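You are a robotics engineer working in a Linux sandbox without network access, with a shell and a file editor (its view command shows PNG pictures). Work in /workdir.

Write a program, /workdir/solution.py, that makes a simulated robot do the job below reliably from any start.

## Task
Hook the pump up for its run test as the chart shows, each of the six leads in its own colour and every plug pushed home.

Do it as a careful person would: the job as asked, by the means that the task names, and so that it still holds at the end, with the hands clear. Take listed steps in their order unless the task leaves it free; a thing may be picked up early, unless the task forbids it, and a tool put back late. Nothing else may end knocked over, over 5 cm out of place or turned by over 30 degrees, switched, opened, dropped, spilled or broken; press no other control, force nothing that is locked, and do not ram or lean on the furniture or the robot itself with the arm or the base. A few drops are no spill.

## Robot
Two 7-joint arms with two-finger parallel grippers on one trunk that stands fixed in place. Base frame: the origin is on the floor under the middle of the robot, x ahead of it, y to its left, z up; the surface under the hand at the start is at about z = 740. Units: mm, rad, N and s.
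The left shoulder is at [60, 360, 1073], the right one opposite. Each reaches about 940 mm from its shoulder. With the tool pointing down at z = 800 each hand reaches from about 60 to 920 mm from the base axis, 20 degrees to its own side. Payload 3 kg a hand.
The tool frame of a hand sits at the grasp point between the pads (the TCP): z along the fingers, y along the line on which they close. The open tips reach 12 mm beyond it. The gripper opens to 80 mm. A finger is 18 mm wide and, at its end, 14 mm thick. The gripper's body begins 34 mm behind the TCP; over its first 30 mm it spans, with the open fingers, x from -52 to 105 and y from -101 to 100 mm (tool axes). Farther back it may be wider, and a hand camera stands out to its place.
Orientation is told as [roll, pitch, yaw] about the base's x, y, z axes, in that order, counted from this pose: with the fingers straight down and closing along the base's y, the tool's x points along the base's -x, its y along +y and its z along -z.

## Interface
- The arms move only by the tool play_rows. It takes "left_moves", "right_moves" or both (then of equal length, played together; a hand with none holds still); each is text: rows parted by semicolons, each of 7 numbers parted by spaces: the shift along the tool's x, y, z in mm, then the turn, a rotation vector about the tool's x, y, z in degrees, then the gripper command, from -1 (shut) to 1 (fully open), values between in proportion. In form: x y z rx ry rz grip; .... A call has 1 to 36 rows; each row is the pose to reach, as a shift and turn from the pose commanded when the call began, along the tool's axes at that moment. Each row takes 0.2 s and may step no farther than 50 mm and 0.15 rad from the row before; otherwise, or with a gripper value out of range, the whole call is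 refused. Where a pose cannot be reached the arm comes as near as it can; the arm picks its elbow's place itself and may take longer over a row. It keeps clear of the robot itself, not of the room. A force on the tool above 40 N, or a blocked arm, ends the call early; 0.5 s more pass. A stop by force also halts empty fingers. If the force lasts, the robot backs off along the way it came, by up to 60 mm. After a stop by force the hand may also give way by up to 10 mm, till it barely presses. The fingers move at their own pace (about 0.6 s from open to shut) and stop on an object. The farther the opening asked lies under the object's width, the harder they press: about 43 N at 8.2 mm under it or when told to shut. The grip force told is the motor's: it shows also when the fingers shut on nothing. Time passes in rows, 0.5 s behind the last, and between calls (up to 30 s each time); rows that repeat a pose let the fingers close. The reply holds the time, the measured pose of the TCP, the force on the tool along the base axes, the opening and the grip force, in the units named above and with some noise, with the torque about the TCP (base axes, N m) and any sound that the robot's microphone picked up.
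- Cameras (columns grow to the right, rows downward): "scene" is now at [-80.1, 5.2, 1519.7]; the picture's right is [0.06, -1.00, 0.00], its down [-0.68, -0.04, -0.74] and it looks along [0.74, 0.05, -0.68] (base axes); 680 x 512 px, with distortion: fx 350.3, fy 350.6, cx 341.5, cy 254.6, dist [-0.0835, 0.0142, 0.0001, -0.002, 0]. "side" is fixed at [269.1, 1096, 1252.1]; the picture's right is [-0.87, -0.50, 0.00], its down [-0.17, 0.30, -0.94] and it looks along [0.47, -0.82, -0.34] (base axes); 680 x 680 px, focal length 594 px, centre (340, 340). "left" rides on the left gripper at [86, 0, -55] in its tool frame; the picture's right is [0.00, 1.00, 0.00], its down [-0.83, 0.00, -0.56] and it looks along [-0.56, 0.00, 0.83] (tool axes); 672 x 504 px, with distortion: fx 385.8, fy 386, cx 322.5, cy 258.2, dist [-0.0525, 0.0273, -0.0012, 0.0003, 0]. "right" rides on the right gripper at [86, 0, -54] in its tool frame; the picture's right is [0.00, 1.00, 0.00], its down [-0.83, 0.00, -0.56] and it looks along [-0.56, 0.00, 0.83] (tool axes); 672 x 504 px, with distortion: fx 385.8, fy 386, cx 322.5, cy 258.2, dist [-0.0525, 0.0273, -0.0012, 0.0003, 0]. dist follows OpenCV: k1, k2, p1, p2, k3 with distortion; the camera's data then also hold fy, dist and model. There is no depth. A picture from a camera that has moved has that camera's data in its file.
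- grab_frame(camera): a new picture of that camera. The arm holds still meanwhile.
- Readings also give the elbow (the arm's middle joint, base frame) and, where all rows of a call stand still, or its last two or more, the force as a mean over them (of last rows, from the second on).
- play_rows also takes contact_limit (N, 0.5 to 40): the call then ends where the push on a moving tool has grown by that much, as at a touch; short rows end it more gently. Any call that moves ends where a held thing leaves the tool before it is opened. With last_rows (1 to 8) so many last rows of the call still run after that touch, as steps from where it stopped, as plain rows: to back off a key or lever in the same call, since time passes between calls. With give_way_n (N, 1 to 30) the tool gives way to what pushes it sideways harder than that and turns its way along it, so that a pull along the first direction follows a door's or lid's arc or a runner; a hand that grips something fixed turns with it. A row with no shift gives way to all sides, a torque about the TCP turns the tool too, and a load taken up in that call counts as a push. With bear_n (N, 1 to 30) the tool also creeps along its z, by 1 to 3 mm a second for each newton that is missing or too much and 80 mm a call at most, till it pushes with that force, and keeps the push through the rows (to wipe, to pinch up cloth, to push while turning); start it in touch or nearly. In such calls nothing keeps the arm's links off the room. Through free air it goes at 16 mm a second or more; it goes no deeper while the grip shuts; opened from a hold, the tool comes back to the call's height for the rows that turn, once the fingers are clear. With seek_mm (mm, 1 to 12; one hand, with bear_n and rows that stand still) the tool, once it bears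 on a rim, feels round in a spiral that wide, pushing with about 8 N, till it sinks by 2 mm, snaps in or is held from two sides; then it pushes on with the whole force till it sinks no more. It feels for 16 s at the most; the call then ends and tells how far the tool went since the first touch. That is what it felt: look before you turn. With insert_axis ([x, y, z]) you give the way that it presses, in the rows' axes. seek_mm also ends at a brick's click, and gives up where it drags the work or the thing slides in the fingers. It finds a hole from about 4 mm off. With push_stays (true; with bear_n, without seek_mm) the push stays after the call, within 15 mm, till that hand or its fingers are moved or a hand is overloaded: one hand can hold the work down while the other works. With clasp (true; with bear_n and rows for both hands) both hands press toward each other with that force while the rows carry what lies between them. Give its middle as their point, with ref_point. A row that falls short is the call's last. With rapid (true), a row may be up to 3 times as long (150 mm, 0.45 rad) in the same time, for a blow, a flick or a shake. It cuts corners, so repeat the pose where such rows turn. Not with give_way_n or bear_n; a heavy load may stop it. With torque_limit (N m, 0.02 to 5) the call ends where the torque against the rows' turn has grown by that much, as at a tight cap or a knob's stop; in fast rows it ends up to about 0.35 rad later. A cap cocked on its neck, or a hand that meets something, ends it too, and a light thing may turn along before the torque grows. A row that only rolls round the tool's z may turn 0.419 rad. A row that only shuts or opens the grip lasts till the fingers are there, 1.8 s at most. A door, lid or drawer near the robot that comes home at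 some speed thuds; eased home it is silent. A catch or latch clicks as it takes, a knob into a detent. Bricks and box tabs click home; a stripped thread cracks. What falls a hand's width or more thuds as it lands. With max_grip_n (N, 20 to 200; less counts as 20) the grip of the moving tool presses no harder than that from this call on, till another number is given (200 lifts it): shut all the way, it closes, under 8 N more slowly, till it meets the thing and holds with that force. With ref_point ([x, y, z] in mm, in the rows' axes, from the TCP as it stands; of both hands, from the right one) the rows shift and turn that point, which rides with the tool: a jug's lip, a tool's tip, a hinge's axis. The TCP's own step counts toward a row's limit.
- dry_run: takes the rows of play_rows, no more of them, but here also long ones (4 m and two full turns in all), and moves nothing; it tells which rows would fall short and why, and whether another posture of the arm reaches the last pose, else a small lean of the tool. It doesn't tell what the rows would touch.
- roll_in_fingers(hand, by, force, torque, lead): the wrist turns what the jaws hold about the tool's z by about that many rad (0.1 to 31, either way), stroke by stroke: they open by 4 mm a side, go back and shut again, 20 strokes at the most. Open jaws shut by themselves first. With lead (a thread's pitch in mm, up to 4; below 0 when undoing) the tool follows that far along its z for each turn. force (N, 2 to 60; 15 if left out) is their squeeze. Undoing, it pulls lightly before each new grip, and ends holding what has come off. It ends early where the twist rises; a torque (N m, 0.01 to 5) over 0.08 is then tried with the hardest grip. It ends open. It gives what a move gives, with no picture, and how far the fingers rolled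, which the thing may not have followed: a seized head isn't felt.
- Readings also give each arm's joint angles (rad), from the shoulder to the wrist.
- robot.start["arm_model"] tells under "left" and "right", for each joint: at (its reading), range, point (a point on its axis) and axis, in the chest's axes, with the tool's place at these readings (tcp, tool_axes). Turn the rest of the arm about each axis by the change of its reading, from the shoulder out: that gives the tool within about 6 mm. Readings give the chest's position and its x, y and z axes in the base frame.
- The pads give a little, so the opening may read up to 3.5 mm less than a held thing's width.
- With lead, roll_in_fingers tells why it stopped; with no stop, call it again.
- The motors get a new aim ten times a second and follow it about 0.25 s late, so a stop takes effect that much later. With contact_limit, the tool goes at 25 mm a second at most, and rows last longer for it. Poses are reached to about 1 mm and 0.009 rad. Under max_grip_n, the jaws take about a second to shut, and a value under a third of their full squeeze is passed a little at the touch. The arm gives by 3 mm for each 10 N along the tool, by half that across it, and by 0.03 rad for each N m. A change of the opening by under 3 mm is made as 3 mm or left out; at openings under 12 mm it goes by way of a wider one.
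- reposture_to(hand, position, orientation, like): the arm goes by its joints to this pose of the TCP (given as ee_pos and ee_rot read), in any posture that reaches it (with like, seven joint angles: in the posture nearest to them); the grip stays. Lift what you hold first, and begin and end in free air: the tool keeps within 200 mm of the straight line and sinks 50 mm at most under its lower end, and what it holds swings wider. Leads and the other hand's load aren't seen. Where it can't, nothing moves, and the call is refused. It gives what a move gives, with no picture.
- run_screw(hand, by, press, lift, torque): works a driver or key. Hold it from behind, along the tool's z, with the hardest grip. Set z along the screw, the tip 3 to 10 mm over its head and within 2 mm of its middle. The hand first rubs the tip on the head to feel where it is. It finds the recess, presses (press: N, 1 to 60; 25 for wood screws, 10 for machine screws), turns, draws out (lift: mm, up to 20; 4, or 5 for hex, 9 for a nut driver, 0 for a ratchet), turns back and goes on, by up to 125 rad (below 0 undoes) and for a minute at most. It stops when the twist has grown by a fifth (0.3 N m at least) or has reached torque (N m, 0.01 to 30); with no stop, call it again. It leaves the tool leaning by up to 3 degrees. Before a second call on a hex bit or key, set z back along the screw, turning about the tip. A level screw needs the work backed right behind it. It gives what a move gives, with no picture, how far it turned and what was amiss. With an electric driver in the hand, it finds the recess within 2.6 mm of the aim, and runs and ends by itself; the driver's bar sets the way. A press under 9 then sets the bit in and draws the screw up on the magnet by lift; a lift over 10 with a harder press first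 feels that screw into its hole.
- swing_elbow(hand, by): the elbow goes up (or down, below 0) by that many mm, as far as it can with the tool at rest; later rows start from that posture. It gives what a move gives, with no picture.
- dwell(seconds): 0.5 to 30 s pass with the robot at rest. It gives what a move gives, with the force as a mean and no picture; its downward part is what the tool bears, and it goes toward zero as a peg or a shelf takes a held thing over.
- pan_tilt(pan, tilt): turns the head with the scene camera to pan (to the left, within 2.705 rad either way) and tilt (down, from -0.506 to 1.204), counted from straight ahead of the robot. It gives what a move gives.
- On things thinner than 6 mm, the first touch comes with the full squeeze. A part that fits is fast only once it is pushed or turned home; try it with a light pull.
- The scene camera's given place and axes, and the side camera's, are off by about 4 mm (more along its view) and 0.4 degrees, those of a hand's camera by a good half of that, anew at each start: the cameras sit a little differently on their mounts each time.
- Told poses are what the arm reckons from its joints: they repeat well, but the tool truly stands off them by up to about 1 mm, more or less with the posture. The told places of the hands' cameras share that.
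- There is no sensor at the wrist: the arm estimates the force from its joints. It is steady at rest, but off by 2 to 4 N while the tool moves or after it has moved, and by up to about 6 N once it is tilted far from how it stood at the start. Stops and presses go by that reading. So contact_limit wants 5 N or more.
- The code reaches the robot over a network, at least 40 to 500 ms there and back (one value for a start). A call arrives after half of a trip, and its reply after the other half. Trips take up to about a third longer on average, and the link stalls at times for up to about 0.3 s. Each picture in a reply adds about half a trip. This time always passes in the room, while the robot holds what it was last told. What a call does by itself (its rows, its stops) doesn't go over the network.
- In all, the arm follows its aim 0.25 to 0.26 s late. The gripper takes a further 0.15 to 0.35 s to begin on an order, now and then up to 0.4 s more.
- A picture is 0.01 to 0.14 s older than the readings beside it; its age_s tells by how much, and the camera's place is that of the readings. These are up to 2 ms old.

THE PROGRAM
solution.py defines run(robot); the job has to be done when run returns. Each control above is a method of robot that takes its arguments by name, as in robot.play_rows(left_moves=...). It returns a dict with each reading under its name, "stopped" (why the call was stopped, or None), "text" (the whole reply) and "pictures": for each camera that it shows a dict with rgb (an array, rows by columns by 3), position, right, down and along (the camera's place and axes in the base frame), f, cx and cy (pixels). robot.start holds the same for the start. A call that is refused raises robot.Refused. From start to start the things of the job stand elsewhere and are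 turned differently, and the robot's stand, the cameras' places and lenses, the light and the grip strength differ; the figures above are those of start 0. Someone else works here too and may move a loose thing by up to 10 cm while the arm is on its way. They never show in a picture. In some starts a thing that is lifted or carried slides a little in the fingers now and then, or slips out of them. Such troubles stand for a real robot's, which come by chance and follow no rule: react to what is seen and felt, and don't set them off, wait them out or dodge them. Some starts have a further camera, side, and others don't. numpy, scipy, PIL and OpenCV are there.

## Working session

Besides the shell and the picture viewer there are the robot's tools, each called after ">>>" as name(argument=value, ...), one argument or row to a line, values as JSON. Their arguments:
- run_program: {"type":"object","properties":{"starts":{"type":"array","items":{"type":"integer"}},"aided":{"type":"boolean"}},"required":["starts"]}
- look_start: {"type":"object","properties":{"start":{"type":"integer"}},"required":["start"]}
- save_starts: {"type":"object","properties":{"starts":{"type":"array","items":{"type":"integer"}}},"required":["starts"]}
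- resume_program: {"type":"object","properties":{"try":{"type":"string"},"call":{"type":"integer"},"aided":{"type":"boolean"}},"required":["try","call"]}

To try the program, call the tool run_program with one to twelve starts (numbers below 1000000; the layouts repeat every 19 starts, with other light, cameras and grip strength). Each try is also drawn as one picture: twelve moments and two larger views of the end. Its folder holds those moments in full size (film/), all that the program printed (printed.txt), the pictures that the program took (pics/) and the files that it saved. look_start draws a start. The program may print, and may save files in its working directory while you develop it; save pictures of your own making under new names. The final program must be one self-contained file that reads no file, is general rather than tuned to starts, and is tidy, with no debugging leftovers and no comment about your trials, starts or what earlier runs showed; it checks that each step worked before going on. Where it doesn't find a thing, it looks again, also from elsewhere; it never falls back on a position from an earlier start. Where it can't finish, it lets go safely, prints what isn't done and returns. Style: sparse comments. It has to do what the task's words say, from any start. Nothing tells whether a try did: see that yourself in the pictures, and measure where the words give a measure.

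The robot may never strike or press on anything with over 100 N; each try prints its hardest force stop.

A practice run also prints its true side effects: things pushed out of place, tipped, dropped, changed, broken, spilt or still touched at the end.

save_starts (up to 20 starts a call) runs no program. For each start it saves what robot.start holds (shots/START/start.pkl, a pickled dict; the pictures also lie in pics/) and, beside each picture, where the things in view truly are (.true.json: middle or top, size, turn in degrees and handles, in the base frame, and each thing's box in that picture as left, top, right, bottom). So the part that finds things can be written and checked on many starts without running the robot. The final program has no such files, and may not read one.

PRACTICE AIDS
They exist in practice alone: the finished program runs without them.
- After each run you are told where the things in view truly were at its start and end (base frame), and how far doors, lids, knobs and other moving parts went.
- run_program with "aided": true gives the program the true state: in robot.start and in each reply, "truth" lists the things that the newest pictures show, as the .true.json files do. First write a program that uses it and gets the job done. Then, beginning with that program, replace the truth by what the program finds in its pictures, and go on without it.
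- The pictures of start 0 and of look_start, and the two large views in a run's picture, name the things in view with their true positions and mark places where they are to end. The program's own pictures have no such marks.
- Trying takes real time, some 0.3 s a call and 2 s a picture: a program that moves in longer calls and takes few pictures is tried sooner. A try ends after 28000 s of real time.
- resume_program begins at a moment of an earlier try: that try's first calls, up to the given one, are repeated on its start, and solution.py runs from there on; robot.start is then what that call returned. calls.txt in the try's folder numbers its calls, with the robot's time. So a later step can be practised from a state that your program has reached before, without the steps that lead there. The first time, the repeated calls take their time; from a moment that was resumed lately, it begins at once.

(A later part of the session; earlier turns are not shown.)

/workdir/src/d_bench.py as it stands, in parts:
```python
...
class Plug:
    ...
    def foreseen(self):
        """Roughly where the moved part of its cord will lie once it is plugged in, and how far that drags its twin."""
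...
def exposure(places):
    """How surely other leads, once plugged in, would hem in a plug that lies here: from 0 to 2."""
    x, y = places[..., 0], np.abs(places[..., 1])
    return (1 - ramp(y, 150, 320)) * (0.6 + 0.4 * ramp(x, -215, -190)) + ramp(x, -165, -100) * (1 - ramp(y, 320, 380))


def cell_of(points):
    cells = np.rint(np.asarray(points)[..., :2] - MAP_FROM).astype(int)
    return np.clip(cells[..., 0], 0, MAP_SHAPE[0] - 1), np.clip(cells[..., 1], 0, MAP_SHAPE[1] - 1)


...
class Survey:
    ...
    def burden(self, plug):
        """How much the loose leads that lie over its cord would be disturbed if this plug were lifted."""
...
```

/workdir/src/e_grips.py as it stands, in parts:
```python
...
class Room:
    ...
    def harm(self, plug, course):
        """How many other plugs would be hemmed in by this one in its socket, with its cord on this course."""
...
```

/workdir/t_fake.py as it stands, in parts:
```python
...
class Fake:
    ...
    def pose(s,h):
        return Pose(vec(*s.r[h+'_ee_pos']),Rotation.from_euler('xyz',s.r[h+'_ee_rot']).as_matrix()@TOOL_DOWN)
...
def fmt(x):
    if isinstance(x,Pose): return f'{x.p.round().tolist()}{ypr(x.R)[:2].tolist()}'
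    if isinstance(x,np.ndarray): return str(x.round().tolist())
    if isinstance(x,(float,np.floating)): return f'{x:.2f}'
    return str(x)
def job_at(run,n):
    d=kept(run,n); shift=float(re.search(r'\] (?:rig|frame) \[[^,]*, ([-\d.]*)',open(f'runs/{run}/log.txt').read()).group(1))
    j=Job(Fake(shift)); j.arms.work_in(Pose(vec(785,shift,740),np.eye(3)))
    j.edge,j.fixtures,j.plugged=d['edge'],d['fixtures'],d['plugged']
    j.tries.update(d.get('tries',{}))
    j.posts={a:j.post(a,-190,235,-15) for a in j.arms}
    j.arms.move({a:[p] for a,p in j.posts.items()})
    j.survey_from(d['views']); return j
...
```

View /workdir/v/a.png

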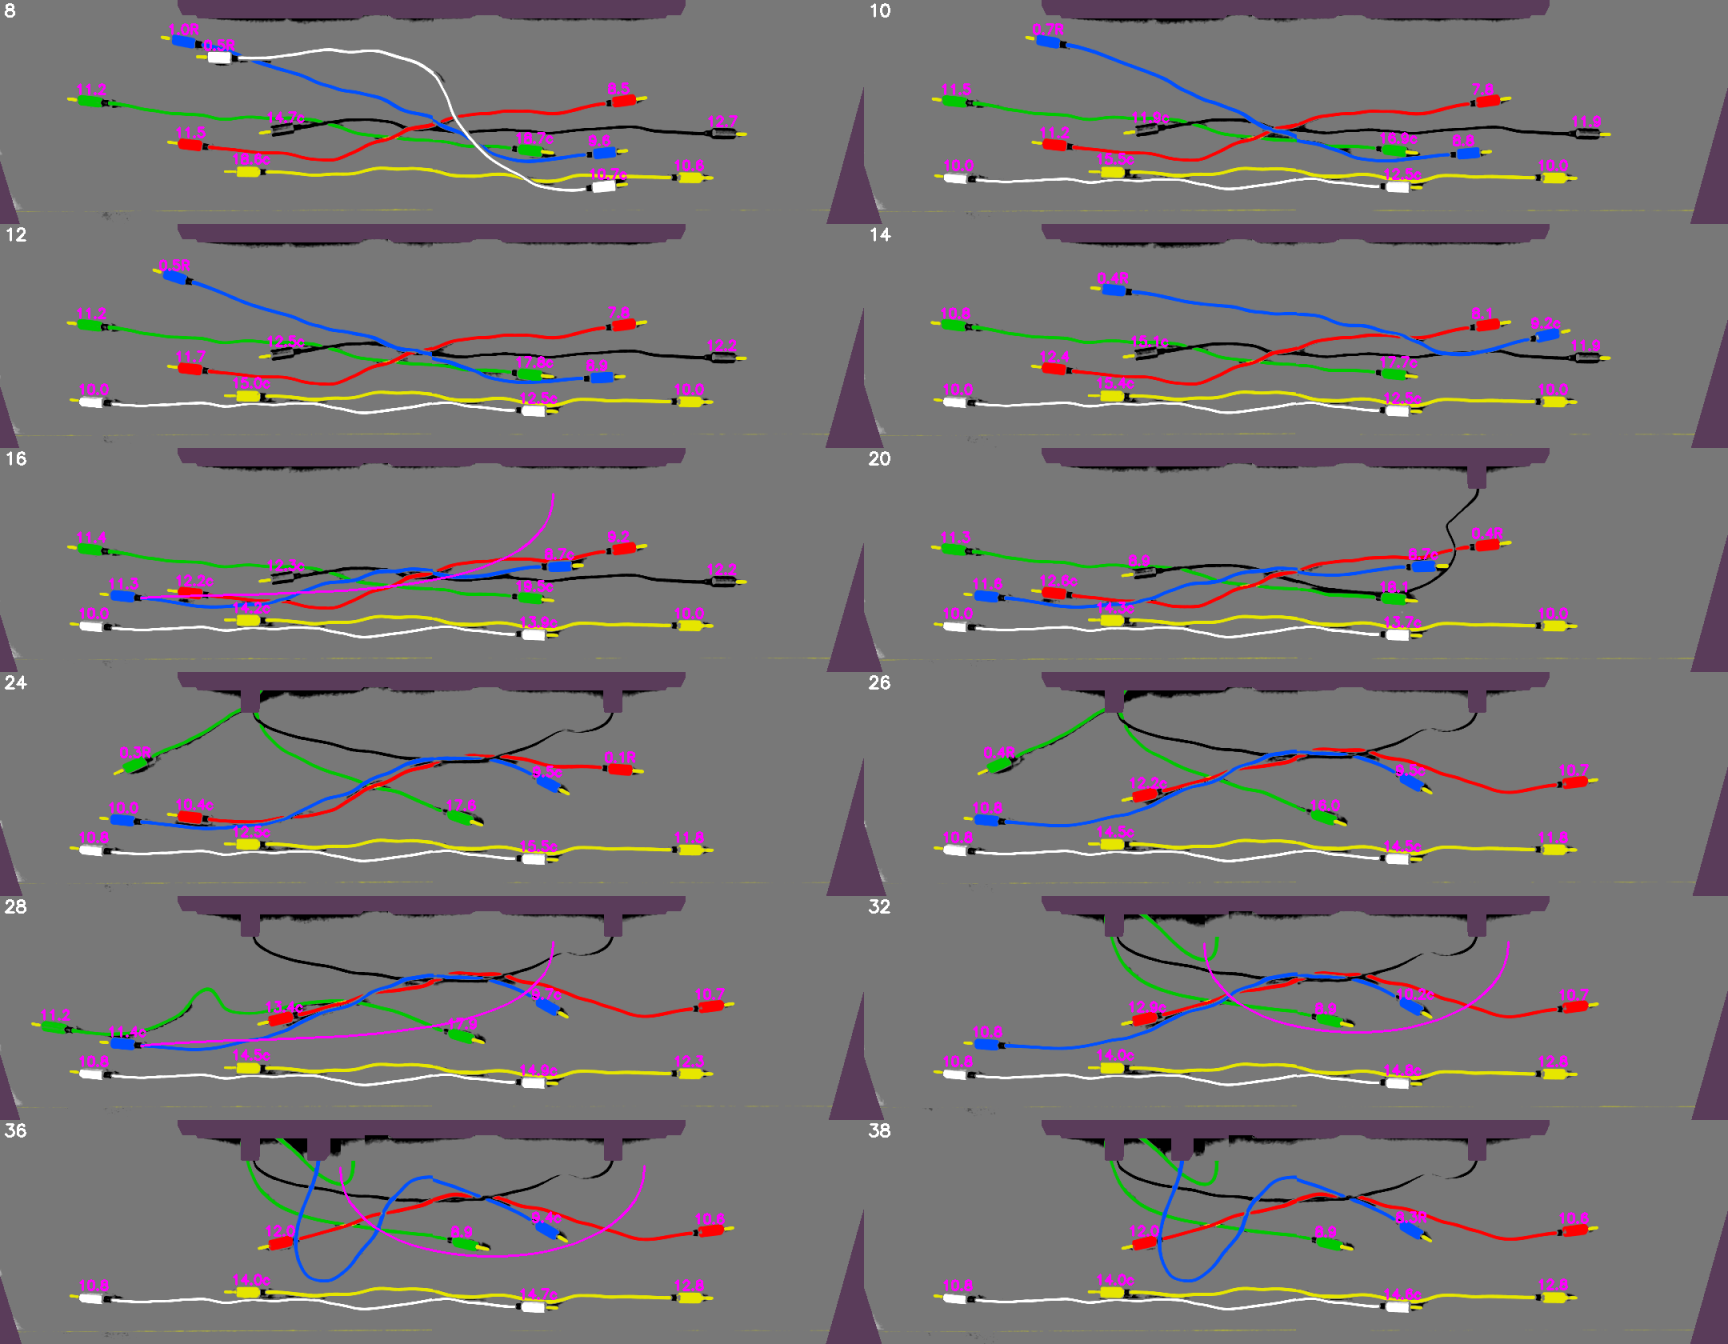

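```bash
cd /workdir && cat > t_terms.py <<'E'
from t_fake import *
run=sys.argv[1]
for n in map(int,sys.argv[2:]):
    j=job_at(run,n); sv=j.room.survey; print(n)
    for p in j.plugs:
        cells=cell_of(p.course)
        over={c:np.flatnonzero((s[cells]>.5)&(sv.scores[p.colour][cells]<.3)) for c,s in sv.scores.items() if c!=p.colour}
        co,dr=p.foreseen()
        print(f' {p.colour:6} {fmt(p.pose.p[:2])} len {len(p.course)} exp {exposure(p.pose.p):.1f} burden {sv.burden(p):.1f} harm {j.room.harm(p,co):.1f} drag {np.linalg.norm(dr):.0f}',{c:(int(v.min()),int(v.max()),len(v)) for c,v in over.items() if len(v)})
E
python t_terms.py 018_start8 16 20
```

```text
16
 red    [-162.0, 301.0] len 504 exp 0.2 burden 0.8 harm 0.5 drag 0 {'blue': (213, 425, 12)}
 red    [-107.0, -240.0] len 503 exp 1.4 burden 1.1 harm 0.4 drag 0 {'blue': (77, 290, 12), 'black': (293, 293, 1)}
 blue   [-166.0, 385.0] len 505 exp 0.0 burden 0.0 harm 0.7 drag 0 {}
 blue   [-129.0, -161.0] len 503 exp 1.5 burden 0.0 harm 0.2 drag 81 {}
 green  [-108.0, 425.0] len 504 exp 0.0 burden 1.4 harm 0.0 drag 0 {'red': (144, 148, 5), 'blue': (192, 201, 10), 'yellow': (143, 150, 2), 'black': (228, 235, 8)}
 green  [-169.0, -124.0] len 504 exp 1.0 burden 2.6 harm 1.9 drag 224 {'red': (357, 362, 6), 'blue': (305, 314, 10), 'yellow': (363, 363, 1), 'black': (270, 277, 8)}
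 yellow [-196.0, 230.0] len 504 exp 0.5 burden 0.0 harm 1.2 drag 138 {}
 yellow [-203.0, -322.0] len 504 exp 0.0 burden 0.0 harm 0.0 drag 0 {}
 white  [-203.0, 422.0] len 503 exp 0.0 burden 0.0 harm 0.0 drag 0 {}
 white  [-214.0, -129.0] len 502 exp 0.6 burden 0.0 harm 1.4 drag 162 {}
 black  [-143.0, 187.0] len 509 exp 1.1 burden 1.5 harm 0.1 drag 130 {'red': (362, 368, 7), 'blue': (394, 413, 18)}
 black  [-148.0, -363.0] len 509 exp 0.1 burden 0.5 harm 0.9 drag 0 {'red': (140, 146, 7), 'blue': (106, 123, 18)}
20
 red    [-162.0, 301.0] len 504 exp 0.2 burden 0.9 harm 0.7 drag 0 {'blue': (214, 426, 11), 'black': (16, 16, 1)}
 red    [-103.0, -240.0] len 502 exp 1.4 burden 1.2 harm 0.4 drag 0 {'blue': (77, 288, 11), 'black': (486, 486, 1)}
 blue   [-166.0, 385.0] len 503 exp 0.0 burden 0.0 harm 0.8 drag 0 {}
 blue   [-129.0, -161.0] len 504 exp 1.5 burden 0.0 harm 0.2 drag 81 {}
 green  [-108.0, 425.0] len 504 exp 0.0 burden 1.3 harm 0.0 drag 0 {'red': (147, 154, 8), 'blue': (188, 196, 9), 'yellow': (155, 156, 2), 'black': (245, 257, 13)}
 green  [-170.0, -124.0] len 505 exp 1.0 burden 1.7 harm 1.9 drag 224 {'red': (350, 358, 9), 'blue': (308, 317, 10), 'black': (248, 259, 12)}
 yellow [-196.0, 230.0] len 504 exp 0.5 burden 0.0 harm 1.2 drag 138 {}
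 yellow [-203.0, -322.0] len 504 exp 0.0 burden 0.0 harm 0.0 drag 0 {}
 white  [-203.0, 422.0] len 503 exp 0.0 burden 0.0 harm 0.0 drag 0 {}
 white  [-214.0, -129.0] len 502 exp 0.6 burden 0.0 harm 1.3 drag 162 {}
 black  [-137.0, 189.0] len 476 exp 1.2 burden 1.4 harm 0.0 drag 0 {'red': (328, 333, 6), 'blue': (347, 357, 11)}
```

```bash
cd /workdir && ls && wc -l src/*.py && cat build.sh && cat lg.sh && cat fn.sh
```

```text
__pycache__
build.sh
chk.py
data
dev.py
dv.py
e1.py
e2.py
e3.py
e4.py
e5.py
ed.py
fn.sh
lg.sh
lib0.py
mont.py
pics
runs
shots
solution.py
src
src_v1
src_v2
src_v3
src_v4
start0
t2.py
t_a.py
t_all.py
t_data.py
t_fake.py
t_full.py
t_held.py
t_heldall.py
t_ik.py
t_ik2.py
t_look.py
t_pad.py
t_park.py
t_pred.py
t_pred2.py
t_push.py
t_rank.py
t_room.py
t_six.py
t_sv.py
t_terms.py
t_tilt.py
v
x1.py
x2.py
x3.py
x4.py
x5.py
x6.py
x7.py
  108 src/a_base.py
  296 src/b_fit.py
  196 src/c_arm.py
  259 src/d_bench.py
  207 src/e_grips.py
  217 src/f_hands.py
  417 src/g_job.py
   45 src/z_dev.py
 1745 total
#!/bin/sh
# build.sh dev [extra.py] | final
cd /workdir
if [ "$1" = final ]; then
  cat src/[a-y]_*.py | grep -v '#dev$' > solution.py
else
  cat src/[a-y]_*.py src/z_dev.py $2 > solution.py
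fi
python3 -m py_compile solution.py
#!/bin/sh
# lg.sh RUN  -> main events
grep -E "RELAY|PLUG IN|LIFT|DONE|SETBACK|STOP|PRESS|UNTWIST|heard" runs/$1/log.txt | sed -E 's/, -?0\.0, -?0\.0\]/]/g; s/, 6\.0\]/]/g; s/(EndGrip|SideGrip)\(/(/; s/(turn|pitch|offset|back)=//g; s/np.float64//g; s/ \(the readings.*//; s/; the commanded.*//' | cut -c1-${2:-150}
f () 
{ 
    awk -v a=$2 -v b=$3 '{t=substr($1,2)+0} t>=a&&t<=b' runs/$1/log.txt | grep -v -E "park|seen|survey" | sed -E 's/, -?0\.0, -?0\.0\]/]/g; s/(turn|pitch|offset|back)=//g' | cut -c1-${4:-170}
}
```

```bash
cd /workdir && cat src/a_base.py src/b_fit.py
```

```text
"""Hook the pump up for its run test: six leads, twelve plugs, as the chart shows."""
from collections import Counter, namedtuple
from itertools import islice

import cv2
import numpy as np
from scipy import ndimage, sparse
from scipy.sparse.csgraph import dijkstra
from scipy.spatial import KDTree
from scipy.spatial.transform import Rotation

CHART = {
    "red": ("tester L", "pump U1"),
    "blue": ("tester N", "pump U2"),
    "green": ("tester PE", "pump PE"),
    "yellow": ("tester AUX", "capacitor C1"),
    "white": ("capacitor C2", "pump Z1"),
    "black": ("tester COM", "pump Z2"),
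}
COLOURS = list(CHART)
COLOUR_OF = {socket: colour for colour, sockets in CHART.items() for socket in sockets}
BENCH_Z = 740.0
HANDS = {"left": 1, "right": -1}

# The rig's frame: on the bench under the middle of the socket row, x into the boxes, y to the left.
SOCKETS = {
    "tester AUX": 266, "tester COM": 228, "tester L": 190, "tester N": 152, "tester PE": 114,
    "capacitor C1": 19, "capacitor C2": -19,
    "pump U1": -114, "pump U2": -152, "pump Z1": -190, "pump Z2": -228, "pump PE": -266,
}
SOCKET_Z, SOCKET_RADIUS = 42.0, 9.0
BOXES, BOX_DEPTH = ((87, 293, 142), (-51, 51, 107), (-293, -87, 107)), 130  # y from, y to, height

# A plug's frame: in the middle of its hexagonal body, x toward the pin.
BODY_HALF, BODY_RADIUS, BODY_FLAT, CHAMFER = 14.0, 6.9, 6.0, 1.0
PIN_TIP, PIN_RADIUS = 30.0, 2.0
BOOT_END, BOOT_RADIUS = -22.0, 3.5
CORD_RADIUS, CORD_LENGTH = 2.0, 510.0

# The hand, in tool axes.
PAD_HALF, PAD_TIP, PAD_TOP, PAD_THICK, PAD_STEP, FINGER_THICK = 8.8, 12.0, -6.0, 9.3, 0.9, 14.0
CAMERA_AT = (85.5, 0.0, -54.5)
TOOL_DOWN = np.diag([-1.0, 1.0, -1.0])
FORWARD, _, UP = np.eye(3)


def vec(*values):
    return np.array(values, float)


def unit(v):
    return v / (np.linalg.norm(v, axis=-1, keepdims=True) + 1e-9)


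def heading(direction):
    return np.degrees(np.arctan2(direction[1], direction[0]))


def toward(degrees):
    angle = np.radians(degrees)
    return np.stack([np.cos(angle), np.sin(angle), 0 * angle], -1)


def wrap(degrees):
    return (degrees + 180) % 360 - 180


def turned(yaw=0.0, pitch=0.0, roll=0.0):
    """Axes whose x has this heading and rises by pitch (degrees)."""
    return Rotation.from_euler("xyz", [roll, -pitch, yaw], degrees=True).as_matrix()


def tool_axes(yaw, pitch):
    """The hand with its camera behind and its fingers slanting ahead by pitch."""
    return turned(yaw, pitch) @ TOOL_DOWN


class Pose(namedtuple("Pose", "p R")):
    def at(self, local):
        return np.asarray(local, float) @ self.R.T + self.p

    def local(self, points):
        return (np.asarray(points, float) - self.p) @ self.R

    def then(self, other):
        return Pose(self.at(other.p), self.R @ other.R)

    def inverse(self):
        return Pose(-self.p @ self.R, self.R.T)

    def moved(self, shift):
        return Pose(self.p + shift, self.R)

    def nudged(self, step):
        """Shifted by step[:3] and turned by step[3:], along its own axes."""
        return Pose(self.at(step[:3]), self.R @ Rotation.from_rotvec(step[3:]).as_matrix())

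    def change_to(self, other):
        return np.append(self.local(other.p), Rotation.from_matrix(self.R.T @ other.R).as_rotvec())

    def swung(self, centre, rotvec):
        R = Rotation.from_rotvec(rotvec).as_matrix()
        return Pose(centre + R @ (self.p - centre), R @ self.R)


ORIGIN = Pose(np.zeros(3), np.eye(3))


# ---------------------------------------------------------------- pictures and model fitting

def sample(image, uv):
    uv = np.asarray(uv, np.float32)
    return cv2.remap(image, uv[..., 0], uv[..., 1], cv2.INTER_LINEAR, borderMode=cv2.BORDER_REPLICATE)


def disc(diameter):
    return cv2.getStructuringElement(cv2.MORPH_ELLIPSE, (diameter, diameter))


def cuboid(x, y, z):
    return np.array([(a, b, c) for a in x for b in y for c in z], float)


def finger_parts(gap):
    """The convex parts of both fingers, as corner points in tool axes."""
    parts = []
    for side in (1, -1):
        tip = cuboid((-PAD_HALF, PAD_HALF), (0, FINGER_THICK), (PAD_TOP, PAD_TIP))
        shank = np.vstack([cuboid((-10, 10), (PAD_THICK, 16), (PAD_TOP,)), cuboid((-11, 11), (17, 27), (-25,))])
        root = cuboid((-11, 11), (11, 27), (-37, -25))
        parts += [(part + (0, gap / 2, 0)) * (1, side, 1) for part in (tip, shank, root)]
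    return parts


class View:
    """A hand camera's picture, with the tool pose and finger gap at which it was taken."""

    def __init__(self, picture, frame, tool, gap, mount_error):
        self.rgb = picture["rgb"].astype(np.float32)
        self.size = vec(*self.rgb.shape[1::-1])
        self.axes = np.array([picture["right"], picture["down"], picture["along"]], float) @ frame.R
        self.eye = frame.local(picture["position"]) + tool.R @ mount_error
        self.focal = vec(picture["f"], picture.get("fy", picture["f"]))
        self.centre = vec(picture["cx"], picture["cy"])
        self.dist = np.asarray(picture.get("dist", np.zeros(5)), float)
        self.tool, self.gap = tool, gap
        self.features = {}

    def project(self, points):
        c = (np.asarray(points, float) - self.eye) @ self.axes.T
        depth = np.maximum(c[..., 2], 1.0)
        x, y = np.clip(c[..., 0] / depth, -1.6, 1.6), np.clip(c[..., 1] / depth, -1.6, 1.6)
        k1, k2, p1, p2, k3 = self.dist
        r = x * x + y * y
        s = 1 + r * (k1 + r * (k2 + r * k3))
        bent = [x * s + 2 * p1 * x * y + p2 * (r + 2 * x * x), y * s + p1 * (r + 2 * y * y) + 2 * p2 * x * y]
        return np.stack(bent, -1) * self.focal + self.centre

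    def on_level(self, uv, z):
        K = np.array([[self.focal[0], 0, self.centre[0]], [0, self.focal[1], self.centre[1]], [0, 0, 1]])
        x, y = cv2.undistortPoints(np.array([[uv]], float), K, self.dist).ravel()
        ray = vec(x, y, 1) @ self.axes
        return self.eye + ray * (z - self.eye[2]) / min(ray[2], -1e-3)

    def shows(self, uv, border=3):
        return np.all((uv > border) & (uv < self.size - 1 - border), axis=-1)

    def fingers(self):
        return [self.project(self.tool.at(part)) for part in finger_parts(self.gap)]

    def feature(self, name):
        """A picture that is high where things have this colour."""
        if name.startswith("not "):
            return 0.5 * self.feature("black") - 0.7 * self.feature(name[4:])
        if name not in self.features:
            r, g, b = cv2.split(cv2.GaussianBlur(self.rgb, (0, 0), 0.6) / (self.rgb.mean() + 10))
            self.features[name] = {
                "red": lambda: r - np.maximum(g, b),
                "blue": lambda: (b - np.maximum(r, g)) * 1.5,
                "green": lambda: (g - np.maximum(r, b)) * 2,
                "yellow": lambda: np.minimum(r, 1.3 * g) - b,
                "white": lambda: np.minimum(np.minimum(r, g), b),
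                "black": lambda: -np.maximum(np.maximum(r, g), b) * 1.6,
            }[name]().astype(np.float32)
        return self.features[name]


# Short straight edges in a model's frame, each with a point on its inner side and the colour there.
Edges = namedtuple("Edges", "start end inner colour")


def edges_along(corners, inner, colour, piece=4.0, measured_on=None):
    lengths = np.linalg.norm(np.diff(corners if measured_on is None else measured_on, axis=0), axis=1)
    points = [corners[0]]
    for a, b, length in zip(corners, corners[1:], lengths):
        points += list(np.linspace(a, b, 1 + max(1, round(length / piece)))[1:])
    points = np.array(points)
    n = len(points) - 1
    return Edges(points[:-1], points[1:], np.tile(inner, (n, 1)), np.full(n, colour, object))


def joined(groups):
    return Edges(*(np.concatenate(parts) for parts in zip(*groups)))


def silhouette(view, pose, corners, colour, piece):
    uv = view.project(pose.at(corners)).astype(np.float32)
    kept = cv2.approxPolyDP(cv2.convexHull(uv), 0.4, True)[:, 0]
    order = [np.abs(uv - point).sum(1).argmin() for point in (*kept, kept[0])]
    return edges_along(corners[order], corners.mean(0), colour, piece, view.project(pose.at(corners[order])))


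def unhidden(view, pose, edges, covers=(), margin=1.5):
    """The edges that lie in the picture, clear of the fingers and of these convex picture regions."""
    points = pose.at((edges.start + edges.end) / 2)
    uv = view.project(points)

    def clear_of(regions):
        hulls = [cv2.convexHull(region.astype(np.float32)) for region in regions]
        return np.array([all(cv2.pointPolygonTest(h, p, True) < -margin for h in hulls) for p in uv.tolist()], bool)

    before_fingers = view.tool.local(points)[:, 0] > PAD_HALF - 2.5
    keep = view.shows(uv) & clear_of(covers) & (before_fingers | clear_of(view.fingers()))
    return Edges(*(part[keep] for part in edges))


def measure_edges(view, pose, edges, reach):
    """Where the picture has each edge: its place, its outward normal and its strength."""
    a, b, inner = (view.project(pose.at(part)) for part in edges[:3])
    middle = view.project(pose.at((edges.start + edges.end) / 2))
    normal = unit((b - a)[:, ::-1] * (1, -1))
    normal *= np.where(np.sum(normal * (middle - inner), 1) < 0, -1, 1)[:, None]
    offsets = np.arange(-reach - 1.5, reach + 1.6, 0.5)
    profile = np.zeros((len(a), len(offsets)))
    for colour in set(edges.colour):
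        chosen = edges.colour == colour
        for t in (-0.3, -0.1, 0.1, 0.3):
            uv = (middle + t * (b - a))[chosen, None] + offsets[:, None] * normal[chosen, None]
            profile[chosen] += sample(view.feature(colour), uv) / 4
    drop, offsets = profile[:, :-4] - profile[:, 4:], offsets[2:-2]
    rows = np.arange(len(a))
    best = 1 + np.argmax((drop * (1 - 0.3 * (offsets / reach) ** 2))[:, 1:-1], 1)
    before, peak, after = (drop[rows, best + k] for k in (-1, 0, 1))
    fine = np.clip((before - after) / np.minimum(2 * (before - 2 * peak + after), -1e-6), -1, 1)
    strength = np.where((peak >= 0.9 * before) & (peak >= 0.9 * after), np.clip((peak - 0.03) / 0.15, 0, 1), 0)
    return middle + (offsets[best] + 0.5 * fine)[:, None] * normal, normal, strength


def align(views, outline, pose, spread, reaches):
    """Fits a model's pose to the pictures' edges; returns it and the share of edges that agree.

    outline(view, pose) gives the visible edges; spread is how far (mm, degrees) the pose may be off.
    """
    spread = np.append(spread[:3], np.radians(spread[3:]))
    start, step, share = pose, np.zeros(6), 0.0
    for reach in reaches:
        pose, found = start.nudged(step), []
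        for view in views:
            edges = outline(view, pose)
            if len(edges.start):
                found.append((view, (edges.start + edges.end) / 2, *measure_edges(view, pose, edges, reach)))
        if not found:
            return pose, 0.0

        def misses(trial):
            moved = start.nudged(trial)
            return np.concatenate([np.sum((v.project(moved.at(m)) - uv) * n, 1) for v, m, uv, n, _ in found])

        strength = np.concatenate([f[4] for f in found])
        miss = misses(step)
        J = np.stack([(misses(step + 0.01 * e) - miss) / 0.01 for e in np.diag(spread)], 1)
        for scale in (reach, reach / 2, max(reach / 4, 0.6), max(reach / 5, 0.6)):
            weight = strength / (1 + (miss / scale) ** 2) ** 2 / 0.6 ** 2
            change = np.linalg.solve(J.T @ (J * weight[:, None]) + np.eye(6), -J.T @ (weight * miss) - step / spread)
            step = step + change * spread
            miss = misses(step)
        share = float(np.mean((strength > 0.2) & (np.abs(miss) < 1.3)))
    return start.nudged(step), share


def pad_outline(view, pose):
    """The borders between each dark pad and its light finger."""
    groups = []
    for side in (1, -1):
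        y, inner = view.gap / 2 + PAD_THICK, vec(PAD_HALF - 3, view.gap / 2 + 3, PAD_TOP + 1) * (1, side, 1)
        for ends in (((PAD_HALF, y, PAD_TOP + 2), (PAD_HALF, y, PAD_TIP - 3)),
                     ((PAD_HALF - 2, y - PAD_STEP, PAD_TOP), (3 - PAD_HALF, y - PAD_STEP, PAD_TOP))):
            groups.append(edges_along(np.array(ends) * (1, side, 1), inner, "black", 2.0))
    return joined(groups)


def ring(x, radius, count=12):
    angle = np.arange(count) * 2 * np.pi / count
    return np.stack([np.full(count, float(x)), radius * np.cos(angle), radius * np.sin(angle)], 1)


def mouth_of(socket):
    return vec(0, SOCKETS[socket], SOCKET_Z)


def box_of(socket):
    return next(box for box in BOXES if box[0] < SOCKETS[socket] < box[1])


def socket_edges(socket, upper_only):
    corners = ring(0, SOCKET_RADIUS / np.cos(np.pi / 16), 16) + mouth_of(socket)
    return edges_along(corners[1:8] if upper_only else np.vstack([corners, corners[:1]]), mouth_of(socket), "black")


def socket_spots(view, z):
    """Places at height z where the picture shows a dark disc of a socket's size."""
    dark = -np.log(cv2.GaussianBlur(view.rgb, (0, 0), 0.6).max(2) + 15)
    mask = (cv2.morphologyEx(dark, cv2.MORPH_TOPHAT, disc(41)) > 0.47).astype(np.uint8)
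    spots = []
    for contour in cv2.findContours(mask, cv2.RETR_LIST, cv2.CHAIN_APPROX_NONE)[0]:
        area = cv2.contourArea(contour)
        if area < 30 or area < 0.85 * cv2.contourArea(cv2.convexHull(contour)):
            continue
        spot = view.on_level(contour.mean((0, 1)), z)
        expected = cv2.contourArea(view.project(spot + ring(0, SOCKET_RADIUS)).astype(np.float32))
        if 0.6 * expected < area < 1.6 * expected:
            spots.append(spot)
    return spots


def find_rig(views, bench_z):
    """The rig's pose from the pattern of its sockets, or None."""
    spots = np.array([s for view in views for s in socket_spots(view, bench_z + SOCKET_Z)]).reshape(-1, 3)
    row = vec(*SOCKETS.values())
    best, rig = 6.5, None
    for a in spots:
        for b in spots:
            if np.linalg.norm(a - b) < 100 or abs(wrap(heading(a - b) - 90)) > 35:
                continue
            axes = turned(heading(a - b) - 90)
            local = (spots - a) @ axes
            for y in row:
                miss = np.hypot(local[:, :1], local[:, 1:2] + y - row).min(0)
                score = np.sum(np.maximum(1 - (miss / 11) ** 2, 0))
                if score > best:
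                    best, rig = score, Pose(a - axes @ vec(0, y, SOCKET_Z), axes)
    return rig


def fit_rig(views, rig, sockets, spread, reaches, plugged=()):
    edges = joined([socket_edges(socket, socket in plugged) for socket in sockets])
    return align(views, lambda view, pose: unhidden(view, pose, edges, margin=3), rig, spread, reaches)


def plug_body():
    return np.vstack([ring(-BODY_HALF, BODY_RADIUS - CHAMFER, 6), ring(CHAMFER - BODY_HALF, BODY_RADIUS, 6),
                      ring(BODY_HALF - CHAMFER / 2, BODY_RADIUS, 6), ring(BODY_HALF, BODY_RADIUS - CHAMFER / 2, 6)])


def rod(start, end, radius):
    return np.vstack([ring(start, radius), ring(end, radius)])


def plug_outline(colour):
    """Makes the outline function of a plug: body, boot and pin, each where the others leave it in sight."""
    body, boot = plug_body(), rod(BOOT_END, -BODY_HALF, BOOT_RADIUS)
    pin = np.vstack([rod(BODY_HALF, PIN_TIP - 1.5, PIN_RADIUS), ring(PIN_TIP, 0.7)])
    cord = rod(BOOT_END - 4, BOOT_END, CORD_RADIUS)

    def outline(view, pose):
        on_body, on_boot, on_pin, on_cord = (view.project(pose.at(part)) for part in (body, boot, pin, cord))
        from_behind = pose.local(view.eye)[0] < -BODY_HALF
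        parts = (
            (body, colour, [on_boot, on_cord] if from_behind else [on_pin]),
            (boot, "black" if colour == "black" else "not " + colour,
             [on_cord] if from_behind and colour != "black" else [on_cord, on_body]),
            (pin, "yellow", [on_body]),
        )
        return joined([unhidden(view, pose, silhouette(view, pose, part, paint, 5.0), covers)
                       for part, paint, covers in parts])

    return outline


def fit_black_from_behind(view, pose):
    """A black plug's sides may gleam, so its rear face gives its place and the outline beyond that its tilt."""
    rear = ring(CHAMFER - BODY_HALF, BODY_RADIUS, 6)

    def rear_outline(view, pose):
        return unhidden(view, pose, silhouette(view, pose, rear, "black", 5.0))

    def evidence(trial):
        edges = silhouette(view, trial, plug_body(), "black", 3.0)
        edges = unhidden(view, trial, edges, [view.project(trial.at(rear))])
        return np.sum(measure_edges(view, trial, edges, 1)[2] - 0.4) if len(edges.start) else 0

    pose, share = align([view], rear_outline, pose, vec(0.5, 0.5, 1.5, 4, 0.01, 0.01), (9, 5, 2, 2))
    tilts = np.arange(-14, 21)
    trials = [pose.swung(pose.at(rear.mean(0)), -np.radians(tilt) * view.tool.R[:, 1]) for tilt in tilts]
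    scores = ndimage.gaussian_filter1d([evidence(trial) for trial in trials] - 0.25 * np.abs(tilts), 0.8)
    return (trials[np.argmax(scores)] if share > 0.3 else pose), share


def best_fit(view, colour, guesses, spread, reaches):
    """The best of the plug fits that begin at these poses; the first is preferred."""
    fits = [align([view], plug_outline(colour), guess, spread, reaches) for guess in guesses]
    return max(fits, key=lambda fit: fit[1] + 0.04 * (fit is fits[0]))
```

```bash
cd /workdir && cat src/c_arm.py
```

```text
# ---------------------------------------------------------------- moving the arms

DEAD_HEADING = 137  # outward, degrees: a wrist can't turn through it
FELL_SHORT = "a hand fell short of its aim"


class Setback(Exception):
    """A step did not work; the job goes on with a fresh look."""


def padded(way, length):
    return list(way) + [way[-1]] * (length - len(way))


def camera_over(x, y, z, pitch):
    R = tool_axes(0, pitch)
    return Pose(vec(x, y, z) - R @ CAMERA_AT, R)


class Arm:
    def __init__(self, arms, name):
        self.arms, self.name, self.side = arms, name, HANDS[name]
        self.aim, self.opening = self.pose, self.gap
        self.easy_joints = self.reading("joint angles")
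        self.mount_error = np.zeros(3)

    def reading(self, key):
        return self.arms.readings[f"{self.name}_{key}"]

    @property
    def pose(self):
        R = Rotation.from_euler("xyz", self.reading("ee_rot")).as_matrix() @ TOOL_DOWN
        return self.arms.frame.inverse().then(Pose(vec(*self.reading("ee_pos")), R))

    @property
    def gap(self):
        return self.reading("finger_gap")

    @property
    def force(self):
        return vec(*self.reading("force")) @ self.arms.frame.R

    @property
    def rest(self):
        return self.arms.frame.inverse().then(camera_over(385, 450 * self.side, BENCH_Z + 400, 0))

    def look(self, reply=None):
        reply = reply or self.arms.robot.grab_frame(camera=self.name)
        return View(reply["pictures"][self.name], self.arms.frame, self.pose, self.gap, self.mount_error)

    def calibrate(self, reply=None):
        """Finds how far the camera sits off its given place, from where it sees the pads."""
        view = self.look(reply)
        seen, share = align([view], pad_outline, self.pose, vec(3, 3, 3, 0.01, 0.01, 0.01), (24, 12, 5, 2))
        if share > 0.8:
            self.mount_error = self.mount_error - self.pose.local(seen.p)
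        return share > 0.8

    def angles(self, pose):
        """Roll, pitch and yaw, the yaw counted the way round that the wrist goes."""
        roll, pitch, yaw = Rotation.from_matrix(pose.R @ TOOL_DOWN).as_euler("xyz", degrees=True)
        return vec(roll, pitch, self.side * (DEAD_HEADING - (DEAD_HEADING - self.side * yaw) % 360))

    def rows_along(self, way, step, turn=8):
        rows, last = [], self.aim
        for pose in way:
            shift, swing = pose.p - last.p, self.angles(pose) - self.angles(last)
            swing = wrap(swing) if abs(wrap(swing[2])) < 20 else swing
            count = int(np.ceil(max(np.linalg.norm(shift) / step, np.linalg.norm(swing) / turn, 1)))
            for share in np.arange(1, count + 1) / count:
                R = Rotation.from_euler("xyz", self.angles(last) + share * swing, degrees=True).as_matrix()
                rows.append(Pose(last.p + share * shift, R @ TOOL_DOWN))
            last = pose
        return rows

    def text(self, rows):
        changes = [self.aim.change_to(row) for row in rows]
        for before, change in zip(changes, changes[1:]):
            if np.linalg.norm(change[3:] - before[3:]) > np.pi:
                change[3:] -= 2 * np.pi * unit(change[3:])
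        grip = min(self.opening / 40 - 1, 1)
        return "; ".join(" ".join(f"{v:.3f}" for v in (*c[:3], *np.degrees(c[3:]), grip)) for c in changes)

    def can_go(self, way):
        """Whether the arm could follow this way with the other one at rest."""
        if any(abs(wrap(self.side * self.angles(pose)[2] - DEAD_HEADING)) < 9 for pose in way):
            return False
        idle = self.arms.other(self)
        aside = idle.rows_along([idle.rest], 400, 50)
        rows = [self.aim] * len(aside) + self.rows_along(way, 400, 50)
        reply = self.arms.robot.dry_run(**{f"{self.name}_moves": self.text(rows),
                                           f"{idle.name}_moves": idle.text(padded(aside, len(rows)))})
        return f"{self.name} hand would fall short" not in reply

    def untwist(self, pose):
        """Goes by its joints to this pose, in an easy posture."""
        pose = self.arms.frame.then(pose)
        self.arms.call("reposture_to", hand=self.name, position=pose.p.tolist(), like=self.easy_joints,
                       orientation=Rotation.from_matrix(pose.R @ TOOL_DOWN).as_euler("xyz").tolist())
        self.aim = self.pose

    def is_at(self, pose):
        miss = pose.change_to(self.pose)
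        return np.linalg.norm(miss[:3]) < 4 and np.linalg.norm(miss[3:]) < 0.05

    def move(self, *way, opening=None, step=45, **options):
        """Goes through these poses; returns why it stopped short of the last, or None."""
        self.opening = self.opening if opening is None else opening
        return self.arms.move({self: way or [self.aim]}, step, **options)

    def go(self, *way, **options):
        stopped = self.move(*way, **options)
        if stopped:
            raise Setback(stopped)

    def set_fingers(self, opening, **options):
        self.opening = opening
        self.arms.play({self: [self.aim]}, 45, **options)

    def touch_down(self, pose, beyond):
        """Sinks to this pose and feels a little beyond it; returns how far above it the hand came to rest."""
        self.go(pose.moved((0, 0, 17)), pose.moved((0, 0, 8)), step=13)
        for limit in (5, 8):
            self.move(pose.moved((0, 0, -beyond)), step=1.3, contact_limit=limit)
            if self.pose.p[2] < pose.p[2] + 2.5:
                break
        return self.pose.p[2] - pose.p[2]

    def come_clear(self):
        """Lifts the open hand from among the leads. A cord that clings to a pad is slackened and drawn off its tip."""
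        self.aim = self.pose
        for back in (6, 45, 70, 20):
            if not self.move(self.aim.moved((-back, 0, max(230 - self.aim.p[2], 40))), step=15, contact_limit=14):
                return
            x, _, z = self.aim.p
            slack = self.aim.moved(25 * unit(vec(max(-60 - x, 0), 0, min(70 - z, 0))))
            self.move(slack, opening=max(self.opening, 50 * (z > 60)), contact_limit=14)
            if self.aim.p[2] > 80:
                tilt = Rotation.align_vectors([unit(vec(1.4, 0, -1))], [self.aim.R[:, 2]])[0].as_rotvec()
                self.move(self.aim.swung(self.aim.p, tilt), contact_limit=20)


class Arms:
    def __init__(self, robot):
        self.robot, self.readings = robot, robot.start
        self.frame = ORIGIN
        self.snapped = False
        self.both = [Arm(self, name) for name in HANDS]

    def __iter__(self):
        return iter(self.both)

    def work_in(self, frame):
        """From now on poses and pictures are told in this frame."""
        self.frame = self.frame.then(frame)
        for arm in self:
            arm.aim = frame.inverse().then(arm.aim)

    def other(self, arm):
        return self.both[arm is self.both[0]]

    def call(self, tool, **arguments):
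        self.readings = getattr(self.robot, tool)(**arguments)
        self.snapped |= "snap" in self.readings["text"]
        return self.readings["stopped"]

    def play(self, ways, step, **options):
        rows = {arm: arm.rows_along(way, step) for arm, way in ways.items()}
        length = max(map(len, rows.values()))
        for first in range(0, length, 36):
            batch = {arm: padded(way, length)[first:first + 36] for arm, way in rows.items()}
            stopped = self.call("play_rows", **{f"{a.name}_moves": a.text(r) for a, r in batch.items()}, **options)
            for arm, played in batch.items():
                arm.aim = arm.pose if stopped or "bear_n" in options else played[-1]
            if stopped:
                return stopped
        return None

    def move(self, ways, step=45, **options):
        """Moves the hands through free air, or until they touch; returns why they stopped short, or None."""
        for _ in range(2):
            stopped = self.play(ways, step, **options)
            if stopped or "contact_limit" in options or "bear_n" in options:
                return stopped
            late = {}
            for arm, way in ways.items():
                if arm.is_at(arm.aim):
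                    arm.aim = arm.aim.nudged(0.25 * arm.aim.change_to(arm.pose))
                else:
                    arm.aim, late[arm] = arm.pose, way[-1:]
            if not late:
                return None
            ways = late
        return FELL_SHORT
```

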